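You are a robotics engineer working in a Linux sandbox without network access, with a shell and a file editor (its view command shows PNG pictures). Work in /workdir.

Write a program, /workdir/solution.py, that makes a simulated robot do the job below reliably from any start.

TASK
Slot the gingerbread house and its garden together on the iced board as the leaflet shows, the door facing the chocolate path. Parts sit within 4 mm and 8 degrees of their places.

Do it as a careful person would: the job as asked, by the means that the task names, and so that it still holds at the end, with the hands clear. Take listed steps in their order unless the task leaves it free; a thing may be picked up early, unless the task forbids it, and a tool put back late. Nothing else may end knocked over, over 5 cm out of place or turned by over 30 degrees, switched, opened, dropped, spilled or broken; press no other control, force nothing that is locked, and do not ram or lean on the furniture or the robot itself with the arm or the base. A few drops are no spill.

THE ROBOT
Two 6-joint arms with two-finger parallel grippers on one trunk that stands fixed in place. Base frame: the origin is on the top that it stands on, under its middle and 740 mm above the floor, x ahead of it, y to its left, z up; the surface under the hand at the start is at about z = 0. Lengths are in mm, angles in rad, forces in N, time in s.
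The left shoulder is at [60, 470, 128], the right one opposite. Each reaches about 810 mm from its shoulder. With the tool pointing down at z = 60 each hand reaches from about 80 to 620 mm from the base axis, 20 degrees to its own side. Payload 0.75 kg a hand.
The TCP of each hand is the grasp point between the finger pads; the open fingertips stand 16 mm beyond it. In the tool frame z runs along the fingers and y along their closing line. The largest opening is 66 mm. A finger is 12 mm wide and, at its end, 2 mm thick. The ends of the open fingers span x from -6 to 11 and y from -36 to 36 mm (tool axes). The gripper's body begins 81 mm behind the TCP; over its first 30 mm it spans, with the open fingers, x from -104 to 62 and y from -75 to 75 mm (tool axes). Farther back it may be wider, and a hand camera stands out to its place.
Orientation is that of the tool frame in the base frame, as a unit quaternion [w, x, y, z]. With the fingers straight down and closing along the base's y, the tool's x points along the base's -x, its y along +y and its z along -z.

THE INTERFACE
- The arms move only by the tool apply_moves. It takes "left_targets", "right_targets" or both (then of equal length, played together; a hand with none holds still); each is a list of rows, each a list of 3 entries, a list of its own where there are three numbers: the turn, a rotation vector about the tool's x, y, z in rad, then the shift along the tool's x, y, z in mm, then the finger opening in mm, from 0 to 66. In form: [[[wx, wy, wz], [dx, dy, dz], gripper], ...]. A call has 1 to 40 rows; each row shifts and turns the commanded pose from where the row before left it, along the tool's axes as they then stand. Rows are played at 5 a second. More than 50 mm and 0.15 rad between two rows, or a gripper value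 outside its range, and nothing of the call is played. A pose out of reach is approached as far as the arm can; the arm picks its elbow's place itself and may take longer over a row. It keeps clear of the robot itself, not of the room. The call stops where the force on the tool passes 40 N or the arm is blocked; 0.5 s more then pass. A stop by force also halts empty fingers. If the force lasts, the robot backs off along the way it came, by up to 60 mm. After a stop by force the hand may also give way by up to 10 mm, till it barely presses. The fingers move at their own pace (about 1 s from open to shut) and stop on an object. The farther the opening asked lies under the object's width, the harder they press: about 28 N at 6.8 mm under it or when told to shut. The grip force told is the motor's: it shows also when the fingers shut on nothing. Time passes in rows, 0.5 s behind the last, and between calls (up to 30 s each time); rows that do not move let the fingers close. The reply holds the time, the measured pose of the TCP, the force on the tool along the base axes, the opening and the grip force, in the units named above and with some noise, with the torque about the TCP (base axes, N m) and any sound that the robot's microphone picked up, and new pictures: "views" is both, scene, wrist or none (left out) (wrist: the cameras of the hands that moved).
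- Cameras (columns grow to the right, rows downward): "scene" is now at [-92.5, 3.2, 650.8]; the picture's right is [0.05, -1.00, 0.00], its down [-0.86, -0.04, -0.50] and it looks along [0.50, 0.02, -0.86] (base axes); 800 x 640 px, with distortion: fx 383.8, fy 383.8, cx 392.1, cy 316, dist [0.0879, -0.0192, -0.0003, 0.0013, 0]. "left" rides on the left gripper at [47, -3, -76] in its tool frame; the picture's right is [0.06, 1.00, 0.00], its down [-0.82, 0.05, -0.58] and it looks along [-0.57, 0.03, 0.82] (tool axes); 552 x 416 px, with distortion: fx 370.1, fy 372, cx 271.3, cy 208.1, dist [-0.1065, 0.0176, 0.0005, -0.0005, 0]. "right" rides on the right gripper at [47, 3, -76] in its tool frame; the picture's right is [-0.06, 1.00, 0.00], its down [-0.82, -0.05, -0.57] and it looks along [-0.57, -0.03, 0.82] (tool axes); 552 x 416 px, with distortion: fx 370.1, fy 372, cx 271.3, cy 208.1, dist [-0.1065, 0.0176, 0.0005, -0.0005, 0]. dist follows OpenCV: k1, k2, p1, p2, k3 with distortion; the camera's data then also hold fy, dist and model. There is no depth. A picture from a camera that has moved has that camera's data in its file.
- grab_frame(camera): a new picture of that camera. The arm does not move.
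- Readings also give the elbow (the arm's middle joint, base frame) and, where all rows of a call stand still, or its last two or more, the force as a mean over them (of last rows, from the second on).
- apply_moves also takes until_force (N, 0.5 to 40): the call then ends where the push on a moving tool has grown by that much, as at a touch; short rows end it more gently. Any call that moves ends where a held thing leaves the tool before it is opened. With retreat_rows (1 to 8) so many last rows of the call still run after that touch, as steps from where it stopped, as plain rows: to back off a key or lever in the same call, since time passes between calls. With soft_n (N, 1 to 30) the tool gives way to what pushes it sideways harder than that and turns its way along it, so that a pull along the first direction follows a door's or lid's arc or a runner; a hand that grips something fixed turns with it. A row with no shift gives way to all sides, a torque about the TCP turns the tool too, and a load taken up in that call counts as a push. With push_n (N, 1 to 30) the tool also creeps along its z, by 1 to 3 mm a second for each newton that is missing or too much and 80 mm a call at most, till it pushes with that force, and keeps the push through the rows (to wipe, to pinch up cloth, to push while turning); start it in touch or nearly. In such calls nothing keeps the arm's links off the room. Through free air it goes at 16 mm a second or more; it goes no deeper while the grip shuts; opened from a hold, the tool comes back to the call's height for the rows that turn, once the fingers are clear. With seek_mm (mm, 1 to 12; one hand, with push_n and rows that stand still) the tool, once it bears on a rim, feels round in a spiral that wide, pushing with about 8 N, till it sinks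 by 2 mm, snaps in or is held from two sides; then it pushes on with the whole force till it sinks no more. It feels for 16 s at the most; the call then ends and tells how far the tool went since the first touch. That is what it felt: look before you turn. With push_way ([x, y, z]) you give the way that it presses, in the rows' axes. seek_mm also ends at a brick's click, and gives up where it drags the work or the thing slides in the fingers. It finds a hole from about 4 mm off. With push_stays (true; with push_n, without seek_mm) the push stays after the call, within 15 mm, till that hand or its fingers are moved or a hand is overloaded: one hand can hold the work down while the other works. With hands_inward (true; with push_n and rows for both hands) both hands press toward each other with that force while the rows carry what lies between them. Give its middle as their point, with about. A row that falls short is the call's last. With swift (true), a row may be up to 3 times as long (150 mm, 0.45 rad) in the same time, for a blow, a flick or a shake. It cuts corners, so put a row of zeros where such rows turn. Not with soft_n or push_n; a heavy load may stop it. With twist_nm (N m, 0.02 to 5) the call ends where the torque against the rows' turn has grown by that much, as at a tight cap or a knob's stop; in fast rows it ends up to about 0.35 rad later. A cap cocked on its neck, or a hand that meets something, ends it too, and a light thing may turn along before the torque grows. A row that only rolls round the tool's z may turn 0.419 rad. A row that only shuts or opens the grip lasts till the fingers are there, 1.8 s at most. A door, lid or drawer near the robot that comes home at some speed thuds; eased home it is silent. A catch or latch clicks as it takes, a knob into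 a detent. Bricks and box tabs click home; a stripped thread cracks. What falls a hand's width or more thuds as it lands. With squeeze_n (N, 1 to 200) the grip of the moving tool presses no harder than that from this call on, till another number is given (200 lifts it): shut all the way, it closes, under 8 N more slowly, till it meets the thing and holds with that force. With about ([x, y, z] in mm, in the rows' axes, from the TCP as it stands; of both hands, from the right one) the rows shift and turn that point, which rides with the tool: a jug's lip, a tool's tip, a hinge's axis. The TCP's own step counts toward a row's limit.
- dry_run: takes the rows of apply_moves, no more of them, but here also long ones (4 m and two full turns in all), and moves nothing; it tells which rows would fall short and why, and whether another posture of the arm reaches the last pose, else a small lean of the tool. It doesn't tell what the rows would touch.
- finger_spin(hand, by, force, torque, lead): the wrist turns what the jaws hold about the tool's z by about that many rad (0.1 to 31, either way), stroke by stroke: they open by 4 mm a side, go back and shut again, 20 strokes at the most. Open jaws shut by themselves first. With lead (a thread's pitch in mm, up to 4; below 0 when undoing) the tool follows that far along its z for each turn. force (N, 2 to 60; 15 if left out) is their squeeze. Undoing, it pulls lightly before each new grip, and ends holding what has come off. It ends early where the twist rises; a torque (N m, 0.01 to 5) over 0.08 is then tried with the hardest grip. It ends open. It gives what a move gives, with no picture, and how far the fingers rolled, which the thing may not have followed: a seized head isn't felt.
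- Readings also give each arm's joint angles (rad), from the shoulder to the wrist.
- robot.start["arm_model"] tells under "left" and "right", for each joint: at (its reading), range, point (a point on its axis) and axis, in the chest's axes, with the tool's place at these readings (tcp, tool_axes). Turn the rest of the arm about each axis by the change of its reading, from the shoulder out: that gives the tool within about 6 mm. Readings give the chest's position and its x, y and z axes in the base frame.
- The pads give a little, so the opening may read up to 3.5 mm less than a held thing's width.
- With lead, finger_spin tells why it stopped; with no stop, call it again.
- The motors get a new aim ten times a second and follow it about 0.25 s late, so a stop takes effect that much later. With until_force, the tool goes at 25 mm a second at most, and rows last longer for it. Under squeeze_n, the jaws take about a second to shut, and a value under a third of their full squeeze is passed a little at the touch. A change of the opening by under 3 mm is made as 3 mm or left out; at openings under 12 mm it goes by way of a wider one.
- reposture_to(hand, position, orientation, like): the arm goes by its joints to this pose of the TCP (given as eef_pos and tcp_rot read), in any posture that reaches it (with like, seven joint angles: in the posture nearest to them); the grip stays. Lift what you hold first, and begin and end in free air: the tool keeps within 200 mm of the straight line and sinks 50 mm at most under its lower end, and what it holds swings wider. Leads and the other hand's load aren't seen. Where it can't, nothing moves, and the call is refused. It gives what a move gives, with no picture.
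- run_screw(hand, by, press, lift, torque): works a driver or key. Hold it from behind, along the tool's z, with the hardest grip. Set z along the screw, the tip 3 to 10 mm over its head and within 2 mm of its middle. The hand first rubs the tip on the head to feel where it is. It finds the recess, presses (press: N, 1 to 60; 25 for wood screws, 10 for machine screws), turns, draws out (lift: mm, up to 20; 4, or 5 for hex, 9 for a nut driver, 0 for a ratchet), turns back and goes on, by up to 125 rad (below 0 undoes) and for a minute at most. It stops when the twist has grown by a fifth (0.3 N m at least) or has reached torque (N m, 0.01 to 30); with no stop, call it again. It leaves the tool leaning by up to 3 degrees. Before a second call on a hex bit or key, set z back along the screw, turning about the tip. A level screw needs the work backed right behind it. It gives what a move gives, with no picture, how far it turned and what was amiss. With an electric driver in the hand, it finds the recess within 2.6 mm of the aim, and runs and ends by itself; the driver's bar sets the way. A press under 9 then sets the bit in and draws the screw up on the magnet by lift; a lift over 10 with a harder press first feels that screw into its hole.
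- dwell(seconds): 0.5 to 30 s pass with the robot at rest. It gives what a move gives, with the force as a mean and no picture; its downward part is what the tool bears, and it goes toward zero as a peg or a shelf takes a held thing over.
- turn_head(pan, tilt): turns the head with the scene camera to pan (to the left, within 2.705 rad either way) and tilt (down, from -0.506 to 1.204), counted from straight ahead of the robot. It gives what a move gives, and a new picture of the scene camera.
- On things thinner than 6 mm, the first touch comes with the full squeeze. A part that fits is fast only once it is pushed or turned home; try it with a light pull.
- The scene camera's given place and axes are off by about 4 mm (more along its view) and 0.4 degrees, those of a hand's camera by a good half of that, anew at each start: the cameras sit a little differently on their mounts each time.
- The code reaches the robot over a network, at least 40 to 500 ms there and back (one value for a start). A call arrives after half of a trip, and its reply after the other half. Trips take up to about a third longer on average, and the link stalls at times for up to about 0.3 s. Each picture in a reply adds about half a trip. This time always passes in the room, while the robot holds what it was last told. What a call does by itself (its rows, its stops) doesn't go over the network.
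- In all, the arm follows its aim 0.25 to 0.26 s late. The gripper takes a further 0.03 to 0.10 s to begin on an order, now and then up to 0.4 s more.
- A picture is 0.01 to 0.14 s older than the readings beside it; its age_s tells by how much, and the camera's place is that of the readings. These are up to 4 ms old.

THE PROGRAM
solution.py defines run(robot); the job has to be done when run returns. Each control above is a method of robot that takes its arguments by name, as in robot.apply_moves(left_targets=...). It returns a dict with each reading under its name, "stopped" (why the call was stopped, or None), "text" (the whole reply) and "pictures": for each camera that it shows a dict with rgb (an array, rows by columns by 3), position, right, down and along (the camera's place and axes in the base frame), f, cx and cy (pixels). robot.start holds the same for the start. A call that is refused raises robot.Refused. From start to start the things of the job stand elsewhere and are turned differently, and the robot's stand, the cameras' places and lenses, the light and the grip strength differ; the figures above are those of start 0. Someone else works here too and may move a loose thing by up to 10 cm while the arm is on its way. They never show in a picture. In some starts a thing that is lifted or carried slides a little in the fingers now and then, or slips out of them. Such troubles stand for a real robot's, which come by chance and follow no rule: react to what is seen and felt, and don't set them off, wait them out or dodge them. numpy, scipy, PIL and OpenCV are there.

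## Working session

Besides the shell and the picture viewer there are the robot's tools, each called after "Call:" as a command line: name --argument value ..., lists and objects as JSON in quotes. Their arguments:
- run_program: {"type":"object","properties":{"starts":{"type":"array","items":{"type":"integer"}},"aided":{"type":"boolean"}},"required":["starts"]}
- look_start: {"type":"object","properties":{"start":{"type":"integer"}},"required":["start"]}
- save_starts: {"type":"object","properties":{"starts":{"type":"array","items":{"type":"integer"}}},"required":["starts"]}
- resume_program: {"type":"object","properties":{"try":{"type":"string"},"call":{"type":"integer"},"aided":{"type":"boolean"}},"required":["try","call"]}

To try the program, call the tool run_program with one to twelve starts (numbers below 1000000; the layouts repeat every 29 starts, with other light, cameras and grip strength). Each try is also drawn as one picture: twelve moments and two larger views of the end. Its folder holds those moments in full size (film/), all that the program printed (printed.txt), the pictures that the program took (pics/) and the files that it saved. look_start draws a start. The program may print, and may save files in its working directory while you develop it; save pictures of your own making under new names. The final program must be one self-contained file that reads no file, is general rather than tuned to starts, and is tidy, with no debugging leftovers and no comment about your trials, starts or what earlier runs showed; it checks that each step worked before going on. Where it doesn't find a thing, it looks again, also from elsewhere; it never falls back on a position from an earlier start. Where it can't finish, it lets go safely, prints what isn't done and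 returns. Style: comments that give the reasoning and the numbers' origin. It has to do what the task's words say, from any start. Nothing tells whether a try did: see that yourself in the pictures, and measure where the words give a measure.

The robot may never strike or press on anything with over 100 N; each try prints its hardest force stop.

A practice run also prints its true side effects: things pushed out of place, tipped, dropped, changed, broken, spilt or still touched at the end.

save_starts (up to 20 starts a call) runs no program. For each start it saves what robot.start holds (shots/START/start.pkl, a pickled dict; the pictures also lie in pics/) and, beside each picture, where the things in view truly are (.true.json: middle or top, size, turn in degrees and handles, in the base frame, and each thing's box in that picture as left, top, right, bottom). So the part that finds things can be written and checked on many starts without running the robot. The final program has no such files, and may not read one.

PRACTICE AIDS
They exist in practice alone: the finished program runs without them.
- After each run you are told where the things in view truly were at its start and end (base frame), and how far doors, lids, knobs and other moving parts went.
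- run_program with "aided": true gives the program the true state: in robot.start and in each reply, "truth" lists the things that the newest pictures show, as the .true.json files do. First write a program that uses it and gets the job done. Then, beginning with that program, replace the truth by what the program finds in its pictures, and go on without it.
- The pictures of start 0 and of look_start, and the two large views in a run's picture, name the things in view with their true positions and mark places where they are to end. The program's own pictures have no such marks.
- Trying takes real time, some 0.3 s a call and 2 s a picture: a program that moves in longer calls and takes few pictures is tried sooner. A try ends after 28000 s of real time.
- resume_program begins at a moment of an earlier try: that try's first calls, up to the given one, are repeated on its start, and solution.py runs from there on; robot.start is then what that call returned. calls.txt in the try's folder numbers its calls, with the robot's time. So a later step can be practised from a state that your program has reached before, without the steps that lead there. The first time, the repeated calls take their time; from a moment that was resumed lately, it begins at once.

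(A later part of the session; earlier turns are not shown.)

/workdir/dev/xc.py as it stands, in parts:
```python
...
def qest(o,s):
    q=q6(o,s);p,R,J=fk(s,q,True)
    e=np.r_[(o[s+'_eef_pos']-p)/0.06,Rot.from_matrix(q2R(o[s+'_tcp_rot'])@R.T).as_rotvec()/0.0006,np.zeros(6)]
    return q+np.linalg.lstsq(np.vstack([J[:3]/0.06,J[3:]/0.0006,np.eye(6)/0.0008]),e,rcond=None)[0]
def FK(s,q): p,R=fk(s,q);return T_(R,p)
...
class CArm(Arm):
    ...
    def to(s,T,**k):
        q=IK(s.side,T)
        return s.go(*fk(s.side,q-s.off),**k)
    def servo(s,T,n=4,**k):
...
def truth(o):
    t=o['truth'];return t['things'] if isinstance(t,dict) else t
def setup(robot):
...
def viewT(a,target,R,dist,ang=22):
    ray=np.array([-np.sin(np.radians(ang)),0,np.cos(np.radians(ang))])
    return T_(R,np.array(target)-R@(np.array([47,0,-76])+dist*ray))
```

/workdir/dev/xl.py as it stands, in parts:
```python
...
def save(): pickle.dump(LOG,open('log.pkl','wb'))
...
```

```bash
cd /workdir; sed -n 100,260p runs/010_start21/printed.txt | cut -c1-150 | grep -v ' servo ' ; python3 - <<'E'
import pickle
L=pickle.load(open('runs/010_start21/log.pkl','rb'))
for i,l in enumerate(L):
    t=l['o']['text'] if 'text' in l['o'] else ''
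    ex=[x for x in t.split('\n') if any(k in x.lower() for k in('sound','crack','thud','snap','heard','stop','left the'))]
    if ex: print(i,l['tag'],ex)
print(L[44]['o']['text'])
E
```

```text
servo 1 [-0.058 -0.482  0.842  0.001 -0.001 -0.003]
82 back left t 174.4 cmd [365.7 405.5 117.8] err [ 1.4 -0.   9.5] [-0.7 -0.9  0. ] None [2.9, 0.4, 21.0] 6.5
83  left t 176.9 cmd [365.7 405.5 117.8] err [-0.4 -0.5  4.3] [-1.1 -0.1  0.2] None [0.5, -0.4, 4.4] 28.6
84  left t 178.5 cmd [363.8 404.6 231.1] err [-0.3  0.7 -8.1] [-1.   1.3  0.1] None [0.1, 1.0, -5.2] 28.6
85  left t 180.3 cmd [428.5 293.4 232.1] err [-2.4  1.8  1.9] [-1.1 -0.2 -0.1] None [-10.1, 4.6, -6.2] 28.6
86  left t 182.0 cmd [428.8 293.3 135.2] err [0.9 0.2 6.5] [-1.2 -0.4 -0.1] None [0.7, 0.7, 4.2] 28.6
servo 3 [-3.044 -1.712 -0.556  0.006 -0.014  0.007]
91  left t 188.0 cmd [429.  293.4  95.3] err [-0.2 -2.7  7.1] [-1.3 -0.4 -0.3] None [0.8, -0.6, 4.9] 28.6
servo 1 [-0.098  0.374  0.404  0.    -0.002 -0.   ]
93 grasp_tree left t 191.5 cmd [429.2 295.6  88.2] err [ 0.4 -1.9  6.3] [-1.2 -0.4 -0.1] None [1.0, -0.1, 7.6] 7.1
94  left t 193.4 cmd [428.9 293.3 125.2] err [ -2.8  -0.5 -11.7] [-0.1  1.8 -0. ] None [-0.3, -1.9, -5.9] 9.9
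95  left t 195.2 cmd [428.4 293.4 257.1] err [ 0.4  0.5 -6.3] [-0.5  1.2  0.1] None [-2.9, 1.5, -7.5] 9.9
96  left t 198.3 cmd [277.2 206.2 256.4] err [ 2.   0.3 -3.2] [0.1 0.7 0. ] None [7.7, -7.9, 4.7] 9.9
97 held_tree left t 199.7 cmd [278.8 136.9 232. ] err [-1.3  4.9  3.8] [-0.4  0.1 -0.4] None [-5.5, 8.1, -4.2] 9.9
98 face_tree right t 201.8 cmd [288.6  33.  212.8] err [-1.7 -2.   0.5] [-0.2 -0.3  0. ] None [-5.3, -9.3, -0.3] 66.0
99  right t 203.9 cmd [ 287.2 -120.8  237.2] err [ 1.8  3.7 -5.9] [-0.7  0.3  0.2] None [7.5, 7.2, 0.8] 66.0
100  left t 205.3 cmd [277.2 206.2 256.4] err [ 2.4 -1.8 -3.4] [ 0.1  0.5 -0.3] None [5.9, -7.7, 4.0] 9.9
101  left t 208.4 cmd [428.4 293.4 257.1] err [-1.7  2.   2.3] [-0.7  0.1 -0. ] None [-9.0, 3.7, -6.0] 9.9
102  left t 210.2 cmd [429.4 293.7 124.4] err [-0.   0.3  7.3] [-1.  -0.3 -0.1] None [0.9, 0.2, 4.7] 9.9
servo 1 [ 0.266 -0.163 -0.144  0.003 -0.006  0.002]
servo 1 [-0.252  0.285 -0.218  0.001  0.005  0.002]
105 back left t 213.5 cmd [429.6 293.7  94.5] err [-0.5 -2.4  6. ] [-0.8 -0.3 -0.2] None [2.4, -1.9, 3.0] 9.9
106  left t 215.6 cmd [429.6 293.7  94.5] err [-1.1 -2.   4.8] [-0.9 -0.3 -0.3] None [1.5, -1.3, 3.8] 27.9
107  left t 217.4 cmd [428.5 293.4 232.1] err [  0.    0.4 -10.6] [ 0.   1.5 -0.3] None [0.7, -0.7, -6.0] 27.9
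108  left t 219.0 cmd [412.9 411.1 231.6] err [ 0.7  0.3 -6.8] [-0.8  1.8  0.1] None [11.5, -2.7, 4.0] 27.9
109  left t 220.5 cmd [413.2 411.1 156.6] err [-0.2  0.3  5.3] [-1.2 -0.1 -0.1] None [1.3, -1.3, 3.9] 27.9
servo 3 [0.066 0.06  0.047 0.002 0.002 0.015]
114  left t 226.5 cmd [413.3 411.3 116.7] err [-0.9 -2.   5. ] [-1.1 -0.4 -0.2] None [-1.3, -0.6, 3.9] 27.9
servo 3 [-0.516  0.323  1.138 -0.001  0.003  0.003]
118 grasp_window left t 232.1 cmd [414.6 411.2 122.1] err [-1.  -0.6 -6.3] [-0.9  1.5 -0. ] None [5.1, -0.4, -0.9] 5.8
119  left t 233.8 cmd [413.2 411.2 146.7] err [ -1.7  -1.1 -10.7] [-0.7  1.8 -0.2] None [-0.3, -1.6, -6.3] 5.8
120  left t 235.4 cmd [412.8 411.1 256.6] err [  1.5   0.9 -11.3] [-0.9  1.7 -0.1] None [0.2, -1.4, -6.7] 5.8
121  left t 238.4 cmd [277.2 206.2 256.4] err [ 1.   0.6 -3.7] [ 0.4  0.7 -0.2] None [7.5, -7.6, 3.7] 5.8
122 held_window left t 239.9 cmd [278.8 136.9 232. ] err [-1.1  5.1  4.3] [-0.3  0.1 -0.1] None [-4.8, 9.6, -4.6] 5.8
123 face_window right t 241.8 cmd [289.    2.7 203.1] err [-2.7 -3.2  0.2] [-0.1 -0.4  0.1] None [-5.4, -7.3, -0.2] 66.0
124  right t 243.7 cmd [ 287.2 -120.8  237.2] err [ 1.8  3.8 -5.8] [-0.7  0.6 -0.4] None [6.7, 7.2, 0.2] 66.0
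125  left t 245.1 cmd [277.2 206.2 256.4] err [ 1.5 -2.9 -4.1] [ 0.2  0.5 -0.1] None [6.0, -8.3, 2.6] 5.8
126  left t 248.2 cmd [412.8 411.1 256.6] err [-3.4  1.2  0.6] [-1.1  0.   0.3] None [-8.6, 0.6, -6.8] 5.8
127  left t 249.8 cmd [413.5 410.5 145.7] err [-0.7  1.3  5. ] [-1.3 -0.3  0.2] None [0.4, -0.8, 3.2] 5.8
servo 2 [-0.489  0.341  1.333  0.     0.001 -0.001]
servo 3 [-0.58  -0.442  0.271  0.003 -0.002  0.022]
134 back left t 258.1 cmd [413.6 410.6 115.8] err [ 2.2  0.4 12.2] [-0.8 -1.5 -0.5] None [4.8, -0.2, 21.2] 5.8
135  left t 260.1 cmd [413.6 410.6 115.8] err [-0.9 -1.1  4.8] [-1.1 -0.2 -0.2] None [0.3, -1.0, 3.7] 27.9
136  left t 261.7 cmd [412.9 411.1 231.6] err [  0.4   0.  -11. ] [-0.8  1.8 -0.2] None [1.7, -1.2, -4.6] 27.9
137  left t 263.8 cmd [328.5 282.  231.3] err [ 1.8  1.2 -2.4] [-0.5  1.1 -0.1] None [8.4, -4.9, 3.5] 27.9
138  left t 265.4 cmd [328.9 282.  131.4] err [-0.6  1.   6.9] [-1.1 -0.4 -0.1] None [1.5, 1.0, 4.2] 27.9
servo 1 [ 0.33  -0.102  0.383  0.002 -0.    -0.007]
140  left t 268.1 cmd [329.1 282.1  91.5] err [-0.  -0.8  7.6] [-1.  -0.3 -0.4] None [0.7, -1.5, 4.8] 27.9
servo 1 [ 0.603  0.276 -0.06   0.001 -0.001 -0.004]
142 grasp_man left t 271.6 cmd [329.  282.9  84. ] err [ 0.4 -0.3  6.9] [-1.  -0.5 -0.1] None [1.7, 0.7, 8.6] 5.4
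143  left t 273.5 cmd [328.9 282.  121.4] err [-2.5  1.  -6.8] [ 0.2  1.  -0.3] None [0.2, -3.0, -6.6] 5.4
144  left t 275.3 cmd [328.5 282.1 256.3] err [-0.3  0.9 -5.8] [ 0.2  1.1 -0.1] None [-0.4, -1.0, -5.7] 5.4
145  left t 278.3 cmd [277.2 206.2 256.4] err [-1.7  4.1  4.6] [-0.7 -0.1 -0.1] None [-3.3, 5.6, -1.9] 5.4
146 held_man left t 279.8 cmd [278.8 136.9 232. ] err [-1.8  4.6  5.6] [-0.5  0.  -0.2] None [-4.3, 8.2, -3.8] 5.4
147 face_man right t 281.9 cmd [288.6  33.  214.4] err [-1.  -2.4  0.2] [-0.2 -0.1 -0. ] None [-5.9, -9.6, -0.5] 66.0
148  right t 284.0 cmd [ 287.2 -120.8  237.2] err [ 2.6  2.7 -6.5] [-0.9  0.5  0.2] None [7.6, 8.5, 0.5] 66.0
149  left t 285.4 cmd [277.2 206.2 256.4] err [ 1.1 -2.3 -2.5] [ 0.   0.5 -0.2] None [5.4, -8.2, 3.0] 5.4
150  left t 288.4 cmd [328.5 282.1 256.3] err [ 1.4 -1.2 -2.6] [-0.2  0.8  0.2] None [7.3, -5.9, 1.9] 5.4
151  left t 290.3 cmd [329.2 282.5 120.8] err [-0.5  0.3  8.3] [-0.9 -0.3 -0.2] None [-1.2, -0.4, 3.4] 5.4
servo 1 [ 0.246  0.234  0.245 -0.001 -0.005  0.001]
servo 1 [ 0.18  -0.209 -0.265 -0.003 -0.006  0.002]
154 back left t 293.6 cmd [329.4 282.6  90.9] err [1.8 0.5 9.4] [-0.9 -0.8 -0.1] None [2.9, -1.3, 14.9] 5.4
155  left t 295.8 cmd [329.4 282.6  90.9] err [0.4 0.4 7. ] [-1.  -0.7  0. ] None [-0.2, -0.7, 4.5] 27.5
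156  left t 297.7 cmd [328.5 282.  231.3] err [ 0.8  0.7 -6.2] [ 0.2  1.2 -0. ] None [0.1, -0.9, -5.4] 27.5
157  left t 298.9 cmd [279.7 277.  230.9] err [ 2.1  1.7 -0.5] [-0.2  0.6  0.2] None [6.8, -5.1, 3.3] 27.5
158  left t 300.5 cmd [280.1 277.  130. ] err [0.5 1.3 8.6] [-1.1 -0.5  0.1] None [0.2, 0.0, 4.2] 27.5
servo 3 [ 0.171 -1.139 -2.865  0.002 -0.007 -0.004]
163  left t 306.5 cmd [280.3 277.1  90.2] err [-0.2 -1.2  8.1] [-1.  -0.5  0.1] None [0.8, -0.1, 5.1] 27.5
servo 1 [-0.276 -0.166  0.96  -0.002 -0.007  0.004]
165 grasp_snowman left t 310.0 cmd [280.3 278.4  82.1] err [-0.2 -1.3  6.1] [-1.3 -0.5 -0.2] None [-0.9, 1.8, 1.7] 10.2
166  left t 311.9 cmd [280.1 277.  120.1] err [-1.9  1.4 -5. ] [ 0.4  0.9 -0.1] None [0.3, -1.1, -6.5] 10.2
167  left t 313.7 cmd [279.6 277.1 255.9] err [-0.   0.7 -4. ] [-0.   0.6 -0.1] None [0.2, -1.5, -6.4] 10.2
168  left t 316.8 cmd [277.2 206.2 256.4] err [-2.1  5.   5.3] [-0.8 -0.1 -0.2] None [-5.2, 6.5, -5.0] 10.2
169 held_snowman left t 318.2 cmd [278.8 136.9 232. ] err [-2.4  4.9  5.4] [-0.5 -0.1 -0.1] None [-4.6, 8.5, -4.2] 10.2
170 face_snowman right t 320.3 cmd [288.6  33.  214.9] err [-2.1 -2.1  0.1] [-0.3 -0.4  0.3] None [-5.8, -9.6, -1.1] 66.0
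171  right t 322.4 cmd [ 287.2 -120.8  237.2] err [ 2.   2.4 -6.6] [-0.7  0.4  0. ] None [7.0, 7.0, 0.6] 66.0
172  left t 323.9 cmd [277.2 206.2 256.4] err [ 0.6 -2.1 -2.3] [ 0.   0.4 -0.1] None [6.4, -8.2, 2.8] 10.2
173  left t 326.9 cmd [279.6 277.1 255.9] err [1.  0.1 0.5] [-0.3  0.7  0.1] None [7.1, -7.0, 3.2] 10.2
174  left t 328.8 cmd [279.9 277.  118.1] err [-1.2  0.8  7.9] [-1.1 -0.6  0.1] None [0.2, 0.1, 4.7] 10.2
servo 1 [ 0.4   -0.497  1.257  0.005  0.    -0.001]
servo 1 [ 0.335 -0.276  0.49   0.003  0.001  0.001]
177 back left t 332.1 cmd [280.1 277.1  88.2] err [-0.6 -1.   6.9] [-0.6 -0.4 -0.3] None [0.8, -1.5, 4.1] 10.2
178  left t 334.1 cmd [280.1 277.1  88.2] err [-0.6 -0.5  6.6] [-0.8 -0.3 -0. ] None [0.6, -1.5, 3.5] 28.2
179  left t 335.9 cmd [279.7 277.  230.9] err [-1.1  1.5 -4.5] [ 0.2  0.8 -0. ] None [0.9, -0.8, -5.4] 28.2
94  ['heard: crash']
165 grasp_snowman ['heard: crash']
t: 112.0
left_eef_pos: [314.3, 399.0, 89.6]
left_tcp_rot: [-0.002, 0.681, 0.732, -0.011]
left_ft_force: [1.1, 0.7, 2.9]
left_mean force: [0.44, 1.18, 2.56]
left_moment: [0.04, -0.03, -0.04]
left_finger_gap: 6.1
left_finger_force: 25.0
left_joint angles: [0.258, -0.182, 0.0, 2.257, 0.019, 1.082, -1.25]
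left_elbow: [64.0, 469.0, 433.9]
right_eef_pos: [286.4, -120.8, 239.3]
right_tcp_rot: [0.366, -0.592, 0.628, 0.349]
right_ft_force: [-2.8, -0.8, 0.3]
right_mean force: [-2.5, -0.73, 1.21]
right_moment: [-0.05, -0.1, -0.18]
right_finger_gap: 66.0
right_finger_force: 0.0
right_joint angles: [0.679, -0.211, 0.0, 2.11, 1.168, 0.784, -1.525]
right_elbow: [56.0, -473.0, 434.0]
left joints allow a turn about the tool's z of: [1.745, -4.189]
chest position: [-0.0, 0.0, 128.0]
chest axes: [[1.0, 0.0, 0.0], [0.0, 1.0, 0.0], [0.0, 0.0, 1.0]]
head pan, tilt: [0.129, 0.857]
```

View /workdir/runs/010_start21/film.png

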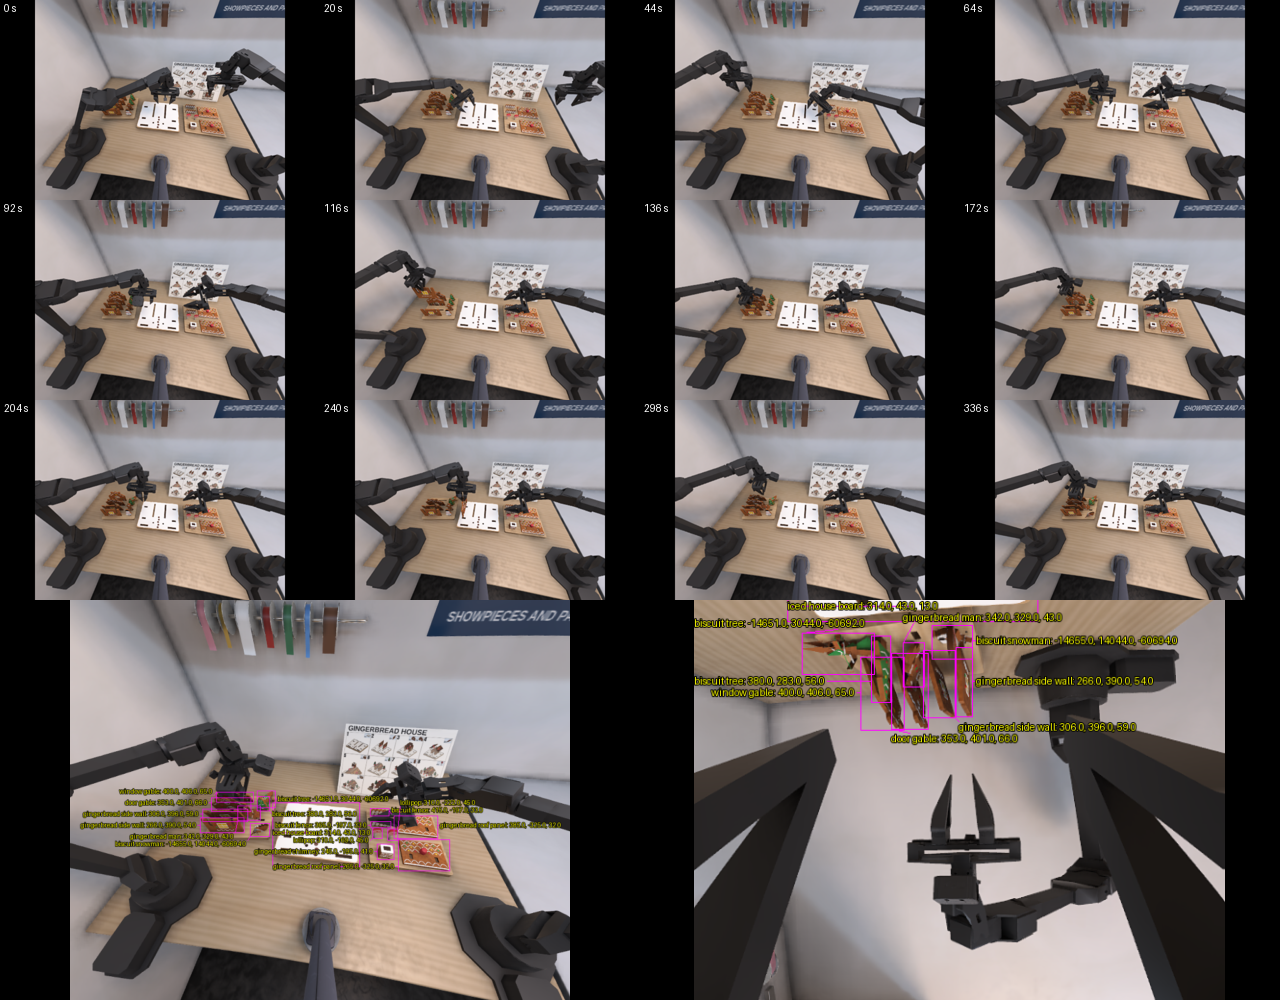

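```bash
cd /workdir; python3 - <<'E'
import pickle,cv2,numpy as np
L=pickle.load(open('runs/010_start21/log.pkl','rb'))
def mont(tags,name,nc=3):
    ims=[]
    for l in L:
        if any(l['tag'].startswith(t) for t in tags):
            im=l['o']['pictures'][l['side']]['rgb'][...,::-1].copy()
            cv2.putText(im,l['tag'],(5,20),0,0.7,(0,255,255),2);ims.append(im)
    while len(ims)%nc: ims.append(ims[0]*0)
    cv2.imwrite(name,np.vstack([np.hstack(ims[i:i+nc]) for i in range(0,len(ims),nc)]))
mont(['grasp_'],'tmp/a.png');mont(['face_'],'tmp/b.png');mont(['held_'],'tmp/c.png');mont(['grip'],'tmp/d.png')
for i in (44,70,93,94,118,142,165): print(i,L[i]['o']['left_finger_force'],L[i]['o']['left_finger_gap'],L[i]['o']['left_moment'])
E
```

```text
44 25.0 6.1 [0.04, -0.03, -0.04]
70 25.7 6.5 [-0.09, 0.01, -0.04]
93 24.9 7.1 [0.04, 0.23, 0.02]
94 25.3 9.9 [-0.06, -0.3, -0.03]
118 25.0 5.8 [-0.05, 0.12, 0.0]
142 25.0 5.4 [0.06, 0.21, -0.01]
165 25.3 10.2 [-0.03, 0.0, 0.05]
```

View /workdir/tmp/a.png

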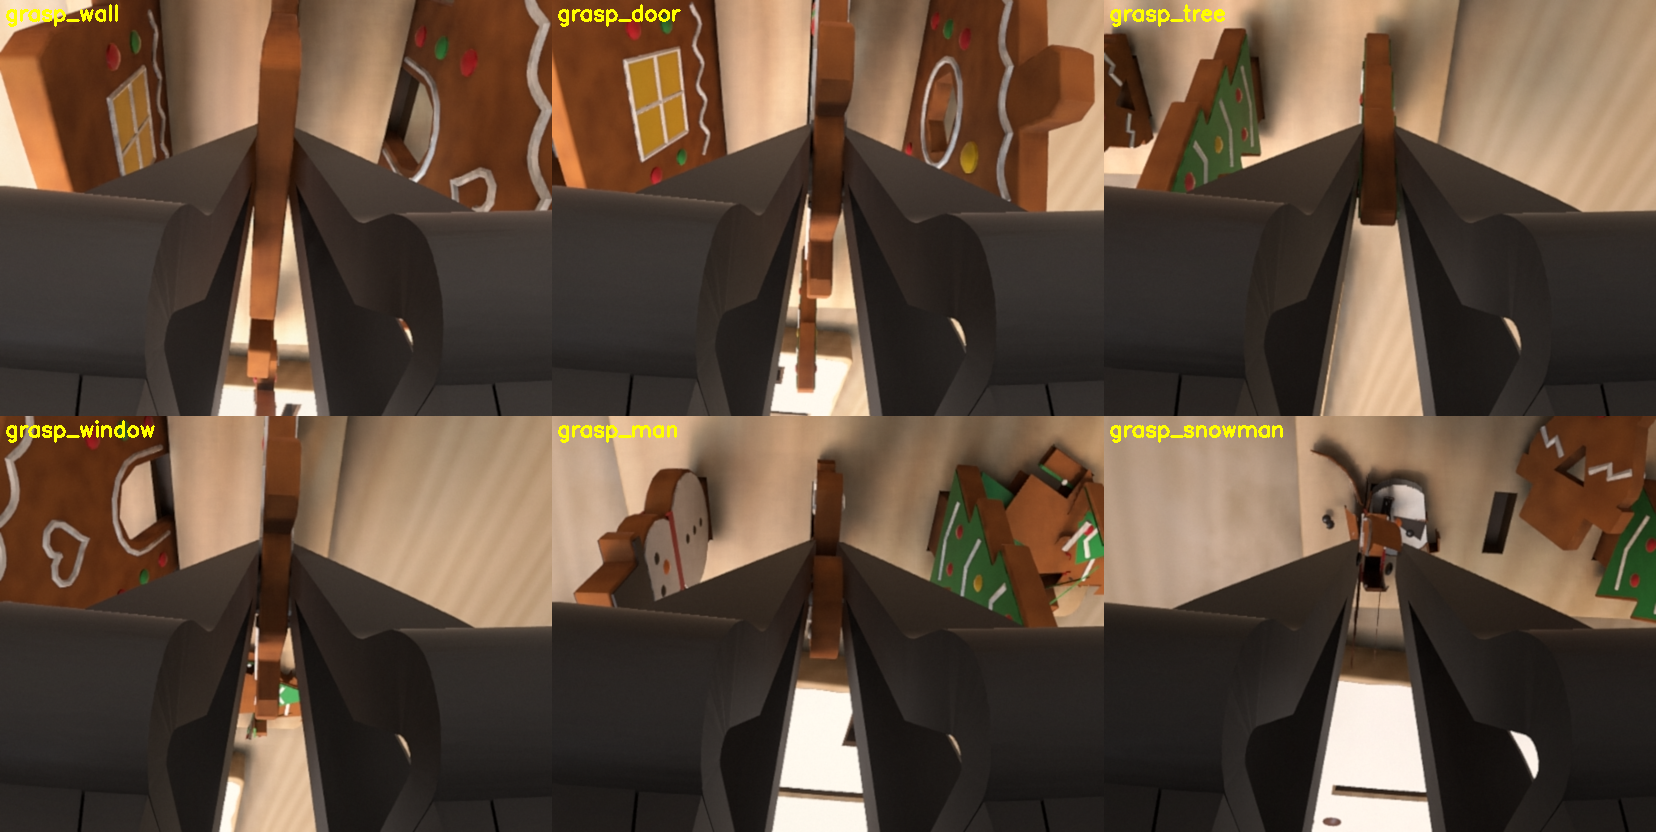

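View /workdir/tmp/b.png

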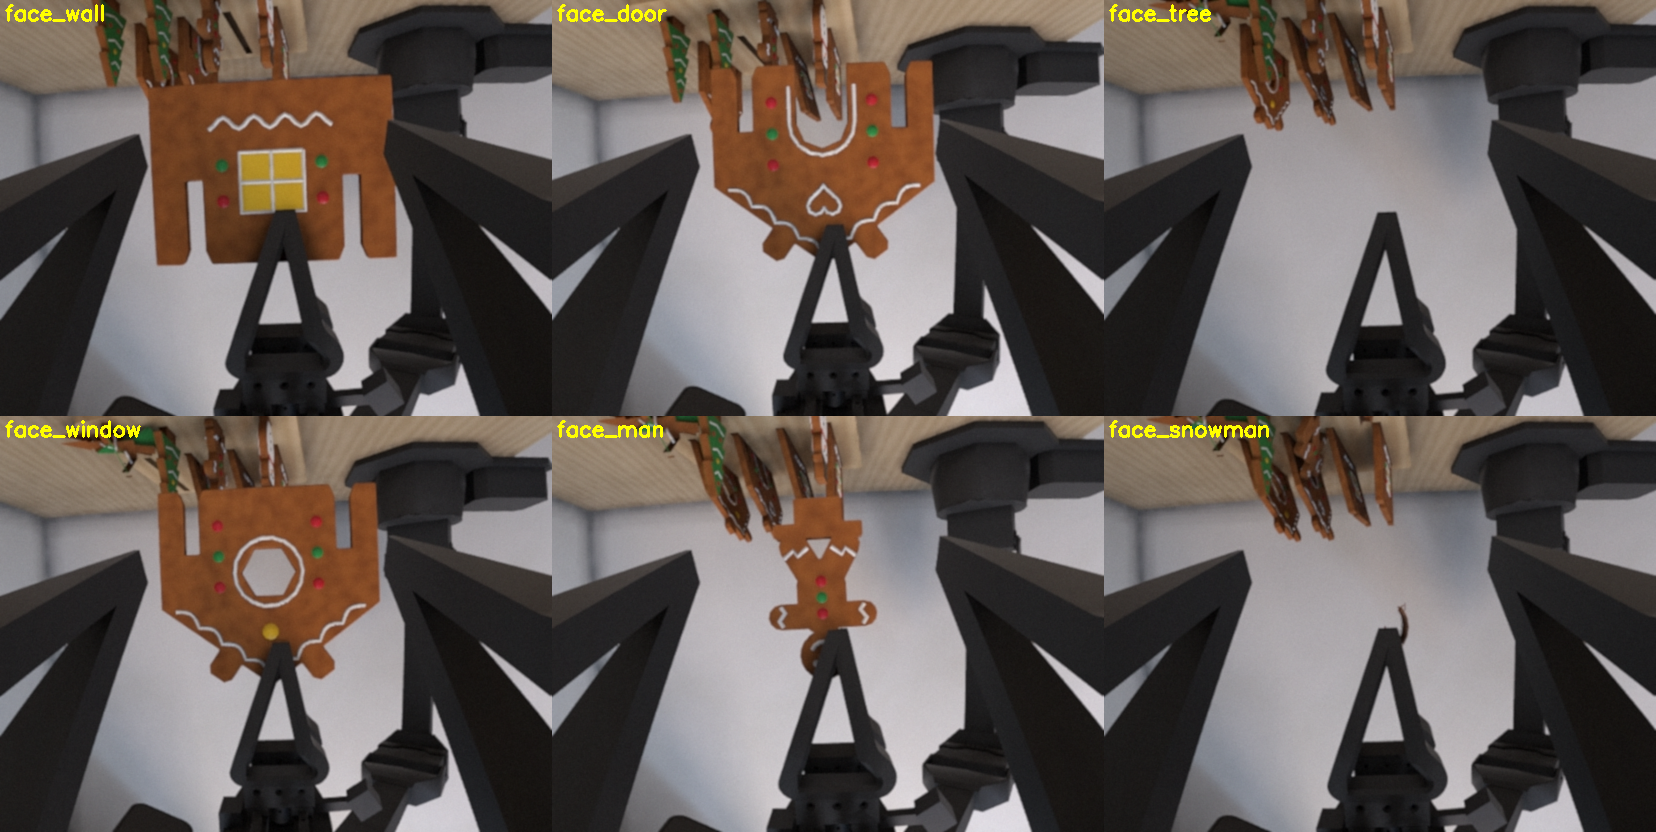

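```bash
cd /workdir; python3 - <<'E'
import pickle
L=pickle.load(open('runs/010_start21/log.pkl','rb'))
t=L[0]['o']['truth'];t=t['things'] if isinstance(t,dict) else t
for x in t: print({k:v for k,v in x.items() if k not in('box','boxes')})
E
cat > solution.py <<'E'
import sys; sys.path.insert(0,'/workdir/dev')
from xc import *
def run(robot):
    try: main(robot)
    finally: save()
def main(robot):
    L,R,B=setup(robot)
    th=truth(robot.start)
    b=[t for t in th if t['name'].startswith('iced')][0]
    d=B[:3,3]-[*b['centre'][:2],0]
    def show(a,b,name,sg,dz=45,dist=175):
        S=T_(DOWN,[280,sg*130,230])
        a.to(S,views='wrist',tag='held_'+name)
        for yaw,tilt in ((90,58),(125,75)):
            b.to(viewT(b,[280,sg*130,230-dz],Rz(sg*yaw)@Ry(-tilt)@DOWN,dist,28),views='wrist',tag='face_'+name)
            LOG[-1]['holder']=FK(a.side,qest(b.o,a.side)+a.off)
    def pick(a,t,dz,g,turn=0):
        Rg=Rz(t['yaw']+turn)@DOWN;c=np.array([*t['centre'][:2],t['foot_top_z'][1]-dz])+d
        if not ok(a.side,c,Rg): Rg=Rz(180)@Rg
        a.to(T_(Rg,[*c[:2],230]),g=g);a.to(T_(Rg,c+[0,0,40]));a.servo(T_(Rg,c+[0,0,40]));a.to(T_(Rg,c),joint=False,step=10);a.servo(T_(Rg,c))
        o=a.go(a.p,a.R,g=0,still=8,views='wrist',tag='grasp_'+t['name'],squeeze_n=6)
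        a.to(T_(Rg,c+[0,0,30]),joint=False,step=8);a.to(T_(Rg,[*c[:2],255]),joint=False)
    def stairs(a,t,sg,k):
        a.to(T_(DOWN,[200,sg*130,230]));a.to(T_(DOWN,[130+k*8,sg*150,t['size'][2]+25]))
        for n in (9,12,15,18,21,24,200):
            o=a.go(a.p,a.R,g=0,still=5,squeeze_n=n,tag='sq')
            h=[x for x in o['text'].split('\n') if 'heard' in x]
            print('SQ',t['name'],n,o[a.side+'_finger_force'],o[a.side+'_finger_gap'],h)
            if h: break
        o=a.go(a.p,a.R,g=50,still=6);print('SQ drop',[x for x in o['text'].split('\n') if 'heard' in x])
        a.to(T_(DOWN,[200,sg*130,230]))
    def named(n): return [t for t in th if t['name'].endswith(n)]
    R.to(T_(Rz(90)@Ry(-58)@DOWN,[280,-120,230]))
    L.to(T_(Rz(-90)@DOWN,[280,200,230]))
    for k,t in enumerate([named('tree')[0],named('snowman')[0],named(' man')[0]]):
        pick(L,t,10,28);L.to(T_(DOWN,[280,200,255]))
        show(L,R,t['name'].split()[-1],1,dz=35,dist=150)
        R.to(T_(Rz(90)@Ry(-58)@DOWN,[280,-120,230]))
        stairs(L,t,1,k)
    L.to(T_(Rz(-90)@Ry(-58)@DOWN,[280,120,230]))
    R.to(T_(Rz(90)@DOWN,[280,-200,230]))
    for k,(t,dz,g) in enumerate([(named('fence')[0],4,28),(named('lollipop')[0],8,28),(named('chimney')[0],6,55),(named('panel')[0],0,40)]):
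        pick(R,t,dz,g);R.to(T_(DOWN,[280,-200,255]))
        show(R,L,t['name'].split()[-1],-1,dz=20,dist=140 if k<3 else 200)
        L.to(T_(Rz(-90)@Ry(-58)@DOWN,[280,120,230]))
        stairs(R,t,-1,k)
E
```

```text
{'name': 'iced house board', 'centre': [314.0, 43.0, 13.0], 'size': [300.0, 240.0, 26.0], 'yaw': -89.0, 'tilt': 0, 'foot_top_z': [0.0, 26.0]}
{'name': 'gingerbread side wall', 'centre': [320.0, 396.0, 54.0], 'size': [124.0, 8.0, 92.0], 'yaw': -84.0, 'tilt': 0, 'foot_top_z': [8.0, 100.0]}
{'name': 'door gable', 'centre': [370.0, 402.0, 67.0], 'size': [130.0, 8.0, 117.0], 'yaw': -84.0, 'tilt': 0, 'foot_top_z': [8.0, 125.0]}
{'name': 'gingerbread roof panel', 'centre': [265.0, -325.0, 32.0], 'size': [92.0, 140.0, 28.0], 'yaw': 0.0, 'tilt': 0, 'foot_top_z': [18.0, 46.0]}
{'name': 'biscuit tree', 'centre': [433.0, 288.0, 56.0], 'size': [52.0, 8.0, 95.0], 'yaw': -84.0, 'tilt': 0, 'foot_top_z': [8.0, 103.0]}
{'name': 'biscuit fence', 'centre': [415.0, -197.0, 33.0], 'size': [72.0, 8.0, 50.0], 'yaw': -90.0, 'tilt': 0, 'foot_top_z': [8.0, 58.0]}
{'name': 'lollipop', 'centre': [310.0, -169.0, 45.0], 'size': [30.0, 9.0, 73.0], 'yaw': -90.0, 'tilt': 0, 'foot_top_z': [8.0, 81.0]}
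{'name': 'gingerbread side wall', 'centre': [270.0, 391.0, 54.0], 'size': [124.0, 8.0, 92.0], 'yaw': -84.0, 'tilt': 0, 'foot_top_z': [8.0, 100.0]}
{'name': 'window gable', 'centre': [419.0, 408.0, 67.0], 'size': [130.0, 8.0, 117.0], 'yaw': -84.0, 'tilt': 0, 'foot_top_z': [8.0, 125.0]}
{'name': 'gingerbread roof panel', 'centre': [385.0, -325.0, 32.0], 'size': [92.0, 140.0, 28.0], 'yaw': 0.0, 'tilt': 0, 'foot_top_z': [18.0, 46.0]}
{'name': 'biscuit tree', 'centre': [383.0, 283.0, 56.0], 'size': [52.0, 8.0, 95.0], 'yaw': -84.0, 'tilt': 0, 'foot_top_z': [8.0, 103.0]}
{'name': 'biscuit fence', 'centre': [365.0, -197.0, 33.0], 'size': [72.0, 8.0, 50.0], 'yaw': -90.0, 'tilt': 0, 'foot_top_z': [8.0, 58.0]}
{'name': 'lollipop', 'centre': [310.0, -222.0, 45.0], 'size': [30.0, 9.0, 73.0], 'yaw': -90.0, 'tilt': 0, 'foot_top_z': [8.0, 81.0]}
{'name': 'gingerbread chimney', 'centre': [245.0, -195.0, 41.0], 'size': [38.0, 28.0, 46.0], 'yaw': -90.0, 'tilt': 0, 'foot_top_z': [18.0, 64.0]}
{'name': 'gingerbread man', 'centre': [333.0, 277.0, 54.0], 'size': [55.0, 8.0, 92.0], 'yaw': -84.0, 'tilt': 0, 'foot_top_z': [8.0, 100.0]}
{'name': 'biscuit snowman', 'centre': [284.0, 272.0, 54.0], 'size': [42.0, 8.0, 91.0], 'yaw': -84.0, 'tilt': 0, 'foot_top_z': [8.0, 99.0]}
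```

Call:
run_program --starts '[21]' --aided true

```text
start 21: the program ran to its end; ended at 411 s after 198 calls; force stops 0; side effects: gb roof broken; gb fence broken; picture: runs/011_start21/film.png
truly, at the start (base frame, mm): iced house board middle [314.0, 43.0, 13.0], turned -89.0 degrees; gingerbread side wall middle [320.0, 396.0, 54.0], turned -84.0 degrees; door gable middle [370.0, 402.0, 67.0], turned -84.0 degrees; gingerbread roof panel middle [265.0, -325.0, 32.0], turned 0.0 degrees; biscuit tree middle [433.0, 288.0, 56.0], turned -84.0 degrees; biscuit fence middle [415.0, -197.0, 33.0], turned -90.0 degrees; lollipop middle [310.0, -169.0, 45.0], turned -90.0 degrees; gingerbread side wall middle [270.0, 391.0, 54.0], turned -84.0 degrees; window gable middle [419.0, 408.0, 67.0], turned -84.0 degrees; gingerbread roof panel middle [385.0, -325.0, 32.0], turned 0.0 degrees; biscuit tree middle [383.0, 283.0, 56.0], turned -84.0 degrees; biscuit fence middle [365.0, -197.0, 33.0], turned -90.0 degrees; lollipop middle [310.0, -222.0, 45.0], turned -90.0 degrees; gingerbread chimney middle [245.0, -195.0, 41.0], turned -90.0 degrees; gingerbread man middle [333.0, 277.0, 54.0], turned -84.0 degrees; biscuit snowman middle [284.0, 272.0, 54.0], turned -84.0 degrees
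truly, at the end (base frame, mm): iced house board middle [314.0, 43.0, 13.0], turned -89.0 degrees; gingerbread side wall middle [320.0, 396.0, 54.0], turned -84.0 degrees; door gable middle [369.0, 402.0, 67.0], turned -84.0 degrees; gingerbread roof panel middle [155.0, -143.0, 52.0], turned -3.0 degrees; biscuit tree middle [124.0, 208.0, 4.0], turned 2.0 degrees; biscuit fence middle [-14651.0, 4045.0, -60715.0], turned 1.0 degrees; lollipop middle [175.0, -143.0, 12.0], turned 3.0 degrees; gingerbread side wall middle [270.0, 391.0, 54.0], turned -84.0 degrees; window gable middle [419.0, 407.0, 67.0], turned -84.0 degrees; gingerbread roof panel middle [385.0, -325.0, 32.0], turned 0.0 degrees; biscuit fence middle [365.0, -197.0, 33.0], turned -90.0 degrees; lollipop middle [310.0, -222.0, 45.0], turned -90.0 degrees; gingerbread chimney middle [112.0, -149.0, 25.0], turned 2.0 degrees; gingerbread man middle [188.0, 157.0, 38.0], turned 2.0 degrees; biscuit snowman middle [133.0, 193.0, 12.0], turned 3.0 degrees; roof rack middle [325.0, -277.0, 9.0], turned -90.0 degrees
o 3 [-0.87  -0.015 -0.315  0.    -0.004  0.002]
180 grasp_gingerbread roof panel right t 376.6 cmd [ 270.2 -321.4   54.7] err [-3.8 -0.2 -6.5] [ 0.2  1.3 -0.3] None [3.7, 2.3, -0.4] 19.0
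181  right t 378.1 cmd [ 264.1 -321.6   76.4] err [ -5.1  -1.7 -10.1] [-0.4  1.5 -0.1] None [0.6, -1.2, -9.1] 19.0
182  right t 380.1 cmd [ 262.9 -320.2  254.9] err [ 0.3  0.  -9.6] [-0.2  1.6 -0.1] None [0.8, 2.3, -7.7] 19.0
183  right t 381.9 cmd [ 276.1 -193.2  256.3] err [-1.7 -3.2 -1.8] [0.5 0.4 0. ] None [-6.1, -7.9, -6.8] 19.0
184 held_panel right t 383.4 cmd [ 276.  -123.8  232. ] err [-1.3 -5.2 -1. ] [0.2 0.4 0. ] None [-5.6, -10.3, -5.4] 19.0
185 face_panel left t 385.3 cmd [281.9 -14.7 226.5] err [-4.2  0.7 -1. ] [-0.   0.4 -0.3] None [-3.3, 8.5, -1.1] 50.0
186 face_panel left t 387.4 cmd [346.5 -34.  198.5] err [-4.3 -2.2 -1.4] [0.4 0.5 0.1] None [-10.9, 8.9, -0.7] 50.0
187  left t 389.7 cmd [279.4 123.8 233.3] err [-1.2 -5.1 -7.9] [ 0.1  1.1 -0.8] None [7.6, -6.0, 0.0] 50.0
188  right t 391.1 cmd [ 194.5 -124.6  231.5] err [ 2.7  0.6 -9.9] [-1.1  0.7  0.2] None [4.6, 11.9, 4.2] 19.0
189  right t 393.4 cmd [ 149.7 -145.4   54.6] err [3.5 4.7 8.3] [ 1.6 -0.3 -0.2] None [5.2, 4.9, 14.7] 19.4
190 sq right t 395.2 cmd [ 149.7 -145.4   54.6] err [3.3 4.5 8.1] [ 1.5 -0.5 -0.2] None [4.2, 3.8, 15.3] 19.4
SQ gingerbread roof panel 9 8.1 19.4 []
191 sq right t 397.0 cmd [ 149.7 -145.4   54.6] err [3.2 4.3 8. ] [ 1.5 -0.5 -0.2] None [3.6, 3.7, 15.2] 19.4
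SQ gingerbread roof panel 12 12.0 19.4 []
192 sq right t 398.8 cmd [ 149.7 -145.4   54.6] err [3.1 4.2 7.9] [ 1.5 -0.5 -0.2] None [4.2, 5.1, 16.2] 19.4
SQ gingerbread roof panel 15 15.0 19.4 []
193 sq right t 400.7 cmd [ 149.7 -145.4   54.6] err [3.  4.  7.7] [ 1.5 -0.5 -0.2] None [4.0, 3.5, 15.6] 19.4
SQ gingerbread roof panel 18 14.9 19.4 []
194 sq right t 402.5 cmd [ 149.7 -145.4   54.6] err [3.  3.9 7.8] [ 1.5 -0.5 -0.2] None [2.7, 3.4, 14.3] 18.7
SQ gingerbread roof panel 21 18.5 18.7 []
195 sq right t 404.4 cmd [ 149.7 -145.4   54.6] err [3.  4.  8.2] [ 1.6 -0.5 -0. ] None [2.3, 3.0, 16.1] 16.7
SQ gingerbread roof panel 24 24.1 16.7 []
196 sq right t 406.2 cmd [ 149.7 -145.4   54.6] err [2.9 3.9 8.2] [ 1.7 -0.5 -0.1] None [4.0, 4.2, 15.6] 16.3
SQ gingerbread roof panel 200 23.1 16.3 []
197  right t 408.6 cmd [ 149.7 -145.4   54.6] err [3.1 4.2 7.8] [ 1.8 -0.5 -0.3] None [1.9, 2.7, 12.3] 50.0
SQ drop []
198  right t 410.9 cmd [ 194.5 -124.6  231.5] err [ -0.4   0.5 -13. ] [-1.6  0.9 -0.4] None [0.2, 1.2, -6.9] 50.3
```

```bash
cd /workdir; grep -E '^SQ|calib|board|grasp_' runs/011_start21/printed.txt | cut -c1-170; python3 - <<'E'
import pickle,cv2,numpy as np
L=pickle.load(open('runs/011_start21/log.pkl','rb'))
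for i,l in enumerate(L):
    t=l['o'].get('text','')
    ex=[x for x in t.split('\n') if 'heard' in x]
    if ex: print(i,l['tag'],ex)
def mont(tags,name,nc=3):
    ims=[]
    for l in L:
        if any(l['tag'].startswith(t) for t in tags):
            im=l['o']['pictures'][l['side']]['rgb'][...,::-1].copy()
            cv2.putText(im,l['tag'],(5,20),0,0.7,(0,255,255),2);ims.append(im)
    while len(ims)%nc: ims.append(ims[0]*0)
    cv2.imwrite(name,np.vstack([np.hstack(ims[i:i+nc]) for i in range(0,len(ims),nc)]))
mont(['grasp_'],'tmp/a.png',4);mont(['face_'],'tmp/b.png',4)
E
```

```text
calib [ 16.1  10.4  -7.9 -19.7 -19.9  56.   -3.1  -0.6   2.3  -4.5   0.2  -0.4  10.6  13.6 -13.  -55.5  33.7   4.7  -1.6   2.9   0.3   2.8  -2.    0.    3.7   0.2 -15.2] 
board [314.30790019  39.26193467   0.        ] -89.8706600700751
29 grasp_biscuit tree left t 75.4 cmd [432.1 285.7 106.5] err [-1.9  0.3 -9.4] [-0.1  1.6  0. ] None [4.1, -1.7, 0.0] 7.5
SQ biscuit tree 9 19.6 7.1 []
SQ biscuit tree 12 20.0 7.1 []
SQ biscuit tree 15 20.1 7.1 []
SQ biscuit tree 18 20.0 7.1 []
SQ biscuit tree 21 20.1 7.1 []
SQ biscuit tree 24 20.1 7.1 []
SQ biscuit tree 200 19.8 7.1 []
SQ drop []
55 grasp_biscuit snowman left t 125.2 cmd [282.  273.6  96.1] err [-1.3  0.3 -3.2] [-0.   0.6  0.1] None [1.4, -1.7, 0.3] 8.2
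SQ biscuit snowman 9 19.4 7.5 []
SQ biscuit snowman 12 19.0 7.5 []
SQ biscuit snowman 15 18.7 7.5 []
SQ biscuit snowman 18 19.4 7.5 []
SQ biscuit snowman 21 19.6 7.5 []
SQ biscuit snowman 24 19.4 7.5 []
SQ biscuit snowman 200 19.3 7.5 []
SQ drop []
79 grasp_gingerbread man left t 172.9 cmd [329.6 279.   85.7] err [-0.7  0.2  3.2] [-1.  -0.3 -0.3] None [1.7, 0.2, 2.6] 7.5
SQ gingerbread man 9 9.3 7.5 []
SQ gingerbread man 12 19.9 6.5 []
SQ gingerbread man 15 19.3 6.5 []
SQ gingerbread man 18 19.5 6.5 []
SQ gingerbread man 21 19.6 6.5 []
SQ gingerbread man 24 19.3 6.5 []
SQ gingerbread man 200 19.6 6.5 []
SQ drop []
108 grasp_biscuit fence right t 234.4 cmd [ 413.4 -196.4   50.9] err [0.4 1.2 4. ] [ 0.5 -0.3  0.2] None [-5.6, -3.4, 3.1] 7.5
SQ biscuit fence 9 8.9 7.5 []
SQ biscuit fence 12 0.2 0.0 ['heard: crash']
SQ drop []
127 grasp_lollipop right t 273.5 cmd [ 308.4 -168.4   68.6] err [-0.3  0.8  3.2] [0.6 0.  0.2] None [-0.6, -0.3, 4.3] 8.2
SQ lollipop 9 10.0 7.8 []
SQ lollipop 12 18.5 7.5 []
SQ lollipop 15 19.2 7.5 []
SQ lollipop 18 19.1 7.5 []
SQ lollipop 21 20.9 7.1 []
SQ lollipop 24 21.3 7.1 []
SQ lollipop 200 20.9 7.1 []
SQ drop []
151 grasp_gingerbread chimney right t 322.8 cmd [ 242.1 -195.4   54.5] err [-0.4  2.   3.2] [ 0.6 -0.1  0. ] None [-1.7, 0.3, 5.5] 27.2
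SQ gingerbread chimney 9 7.4 26.5 []
SQ gingerbread chimney 12 11.8 26.2 []
SQ gingerbread chimney 15 14.6 25.8 []
SQ gingerbread chimney 18 14.2 25.8 []
SQ gingerbread chimney 21 19.2 25.5 []
SQ gingerbread chimney 24 21.6 24.5 []
SQ gingerbread chimney 200 22.2 24.5 []
SQ drop []
180 grasp_gingerbread roof panel right t 376.6 cmd [ 270.2 -321.4   54.7] err [-3.8 -0.2 -6.5] [ 0.2  1.3 -0.3] None [3.7, 2.3, -0.4] 19.0
SQ gingerbread roof panel 9 8.1 19.4 []
SQ gingerbread roof panel 12 12.0 19.4 []
SQ gingerbread roof panel 15 15.0 19.4 []
SQ gingerbread roof panel 18 14.9 19.4 []
SQ gingerbread roof panel 21 18.5 18.7 []
SQ gingerbread roof panel 24 24.1 16.7 []
SQ gingerbread roof panel 200 23.1 16.3 []
SQ drop []
119 sq ['heard: crash']
```

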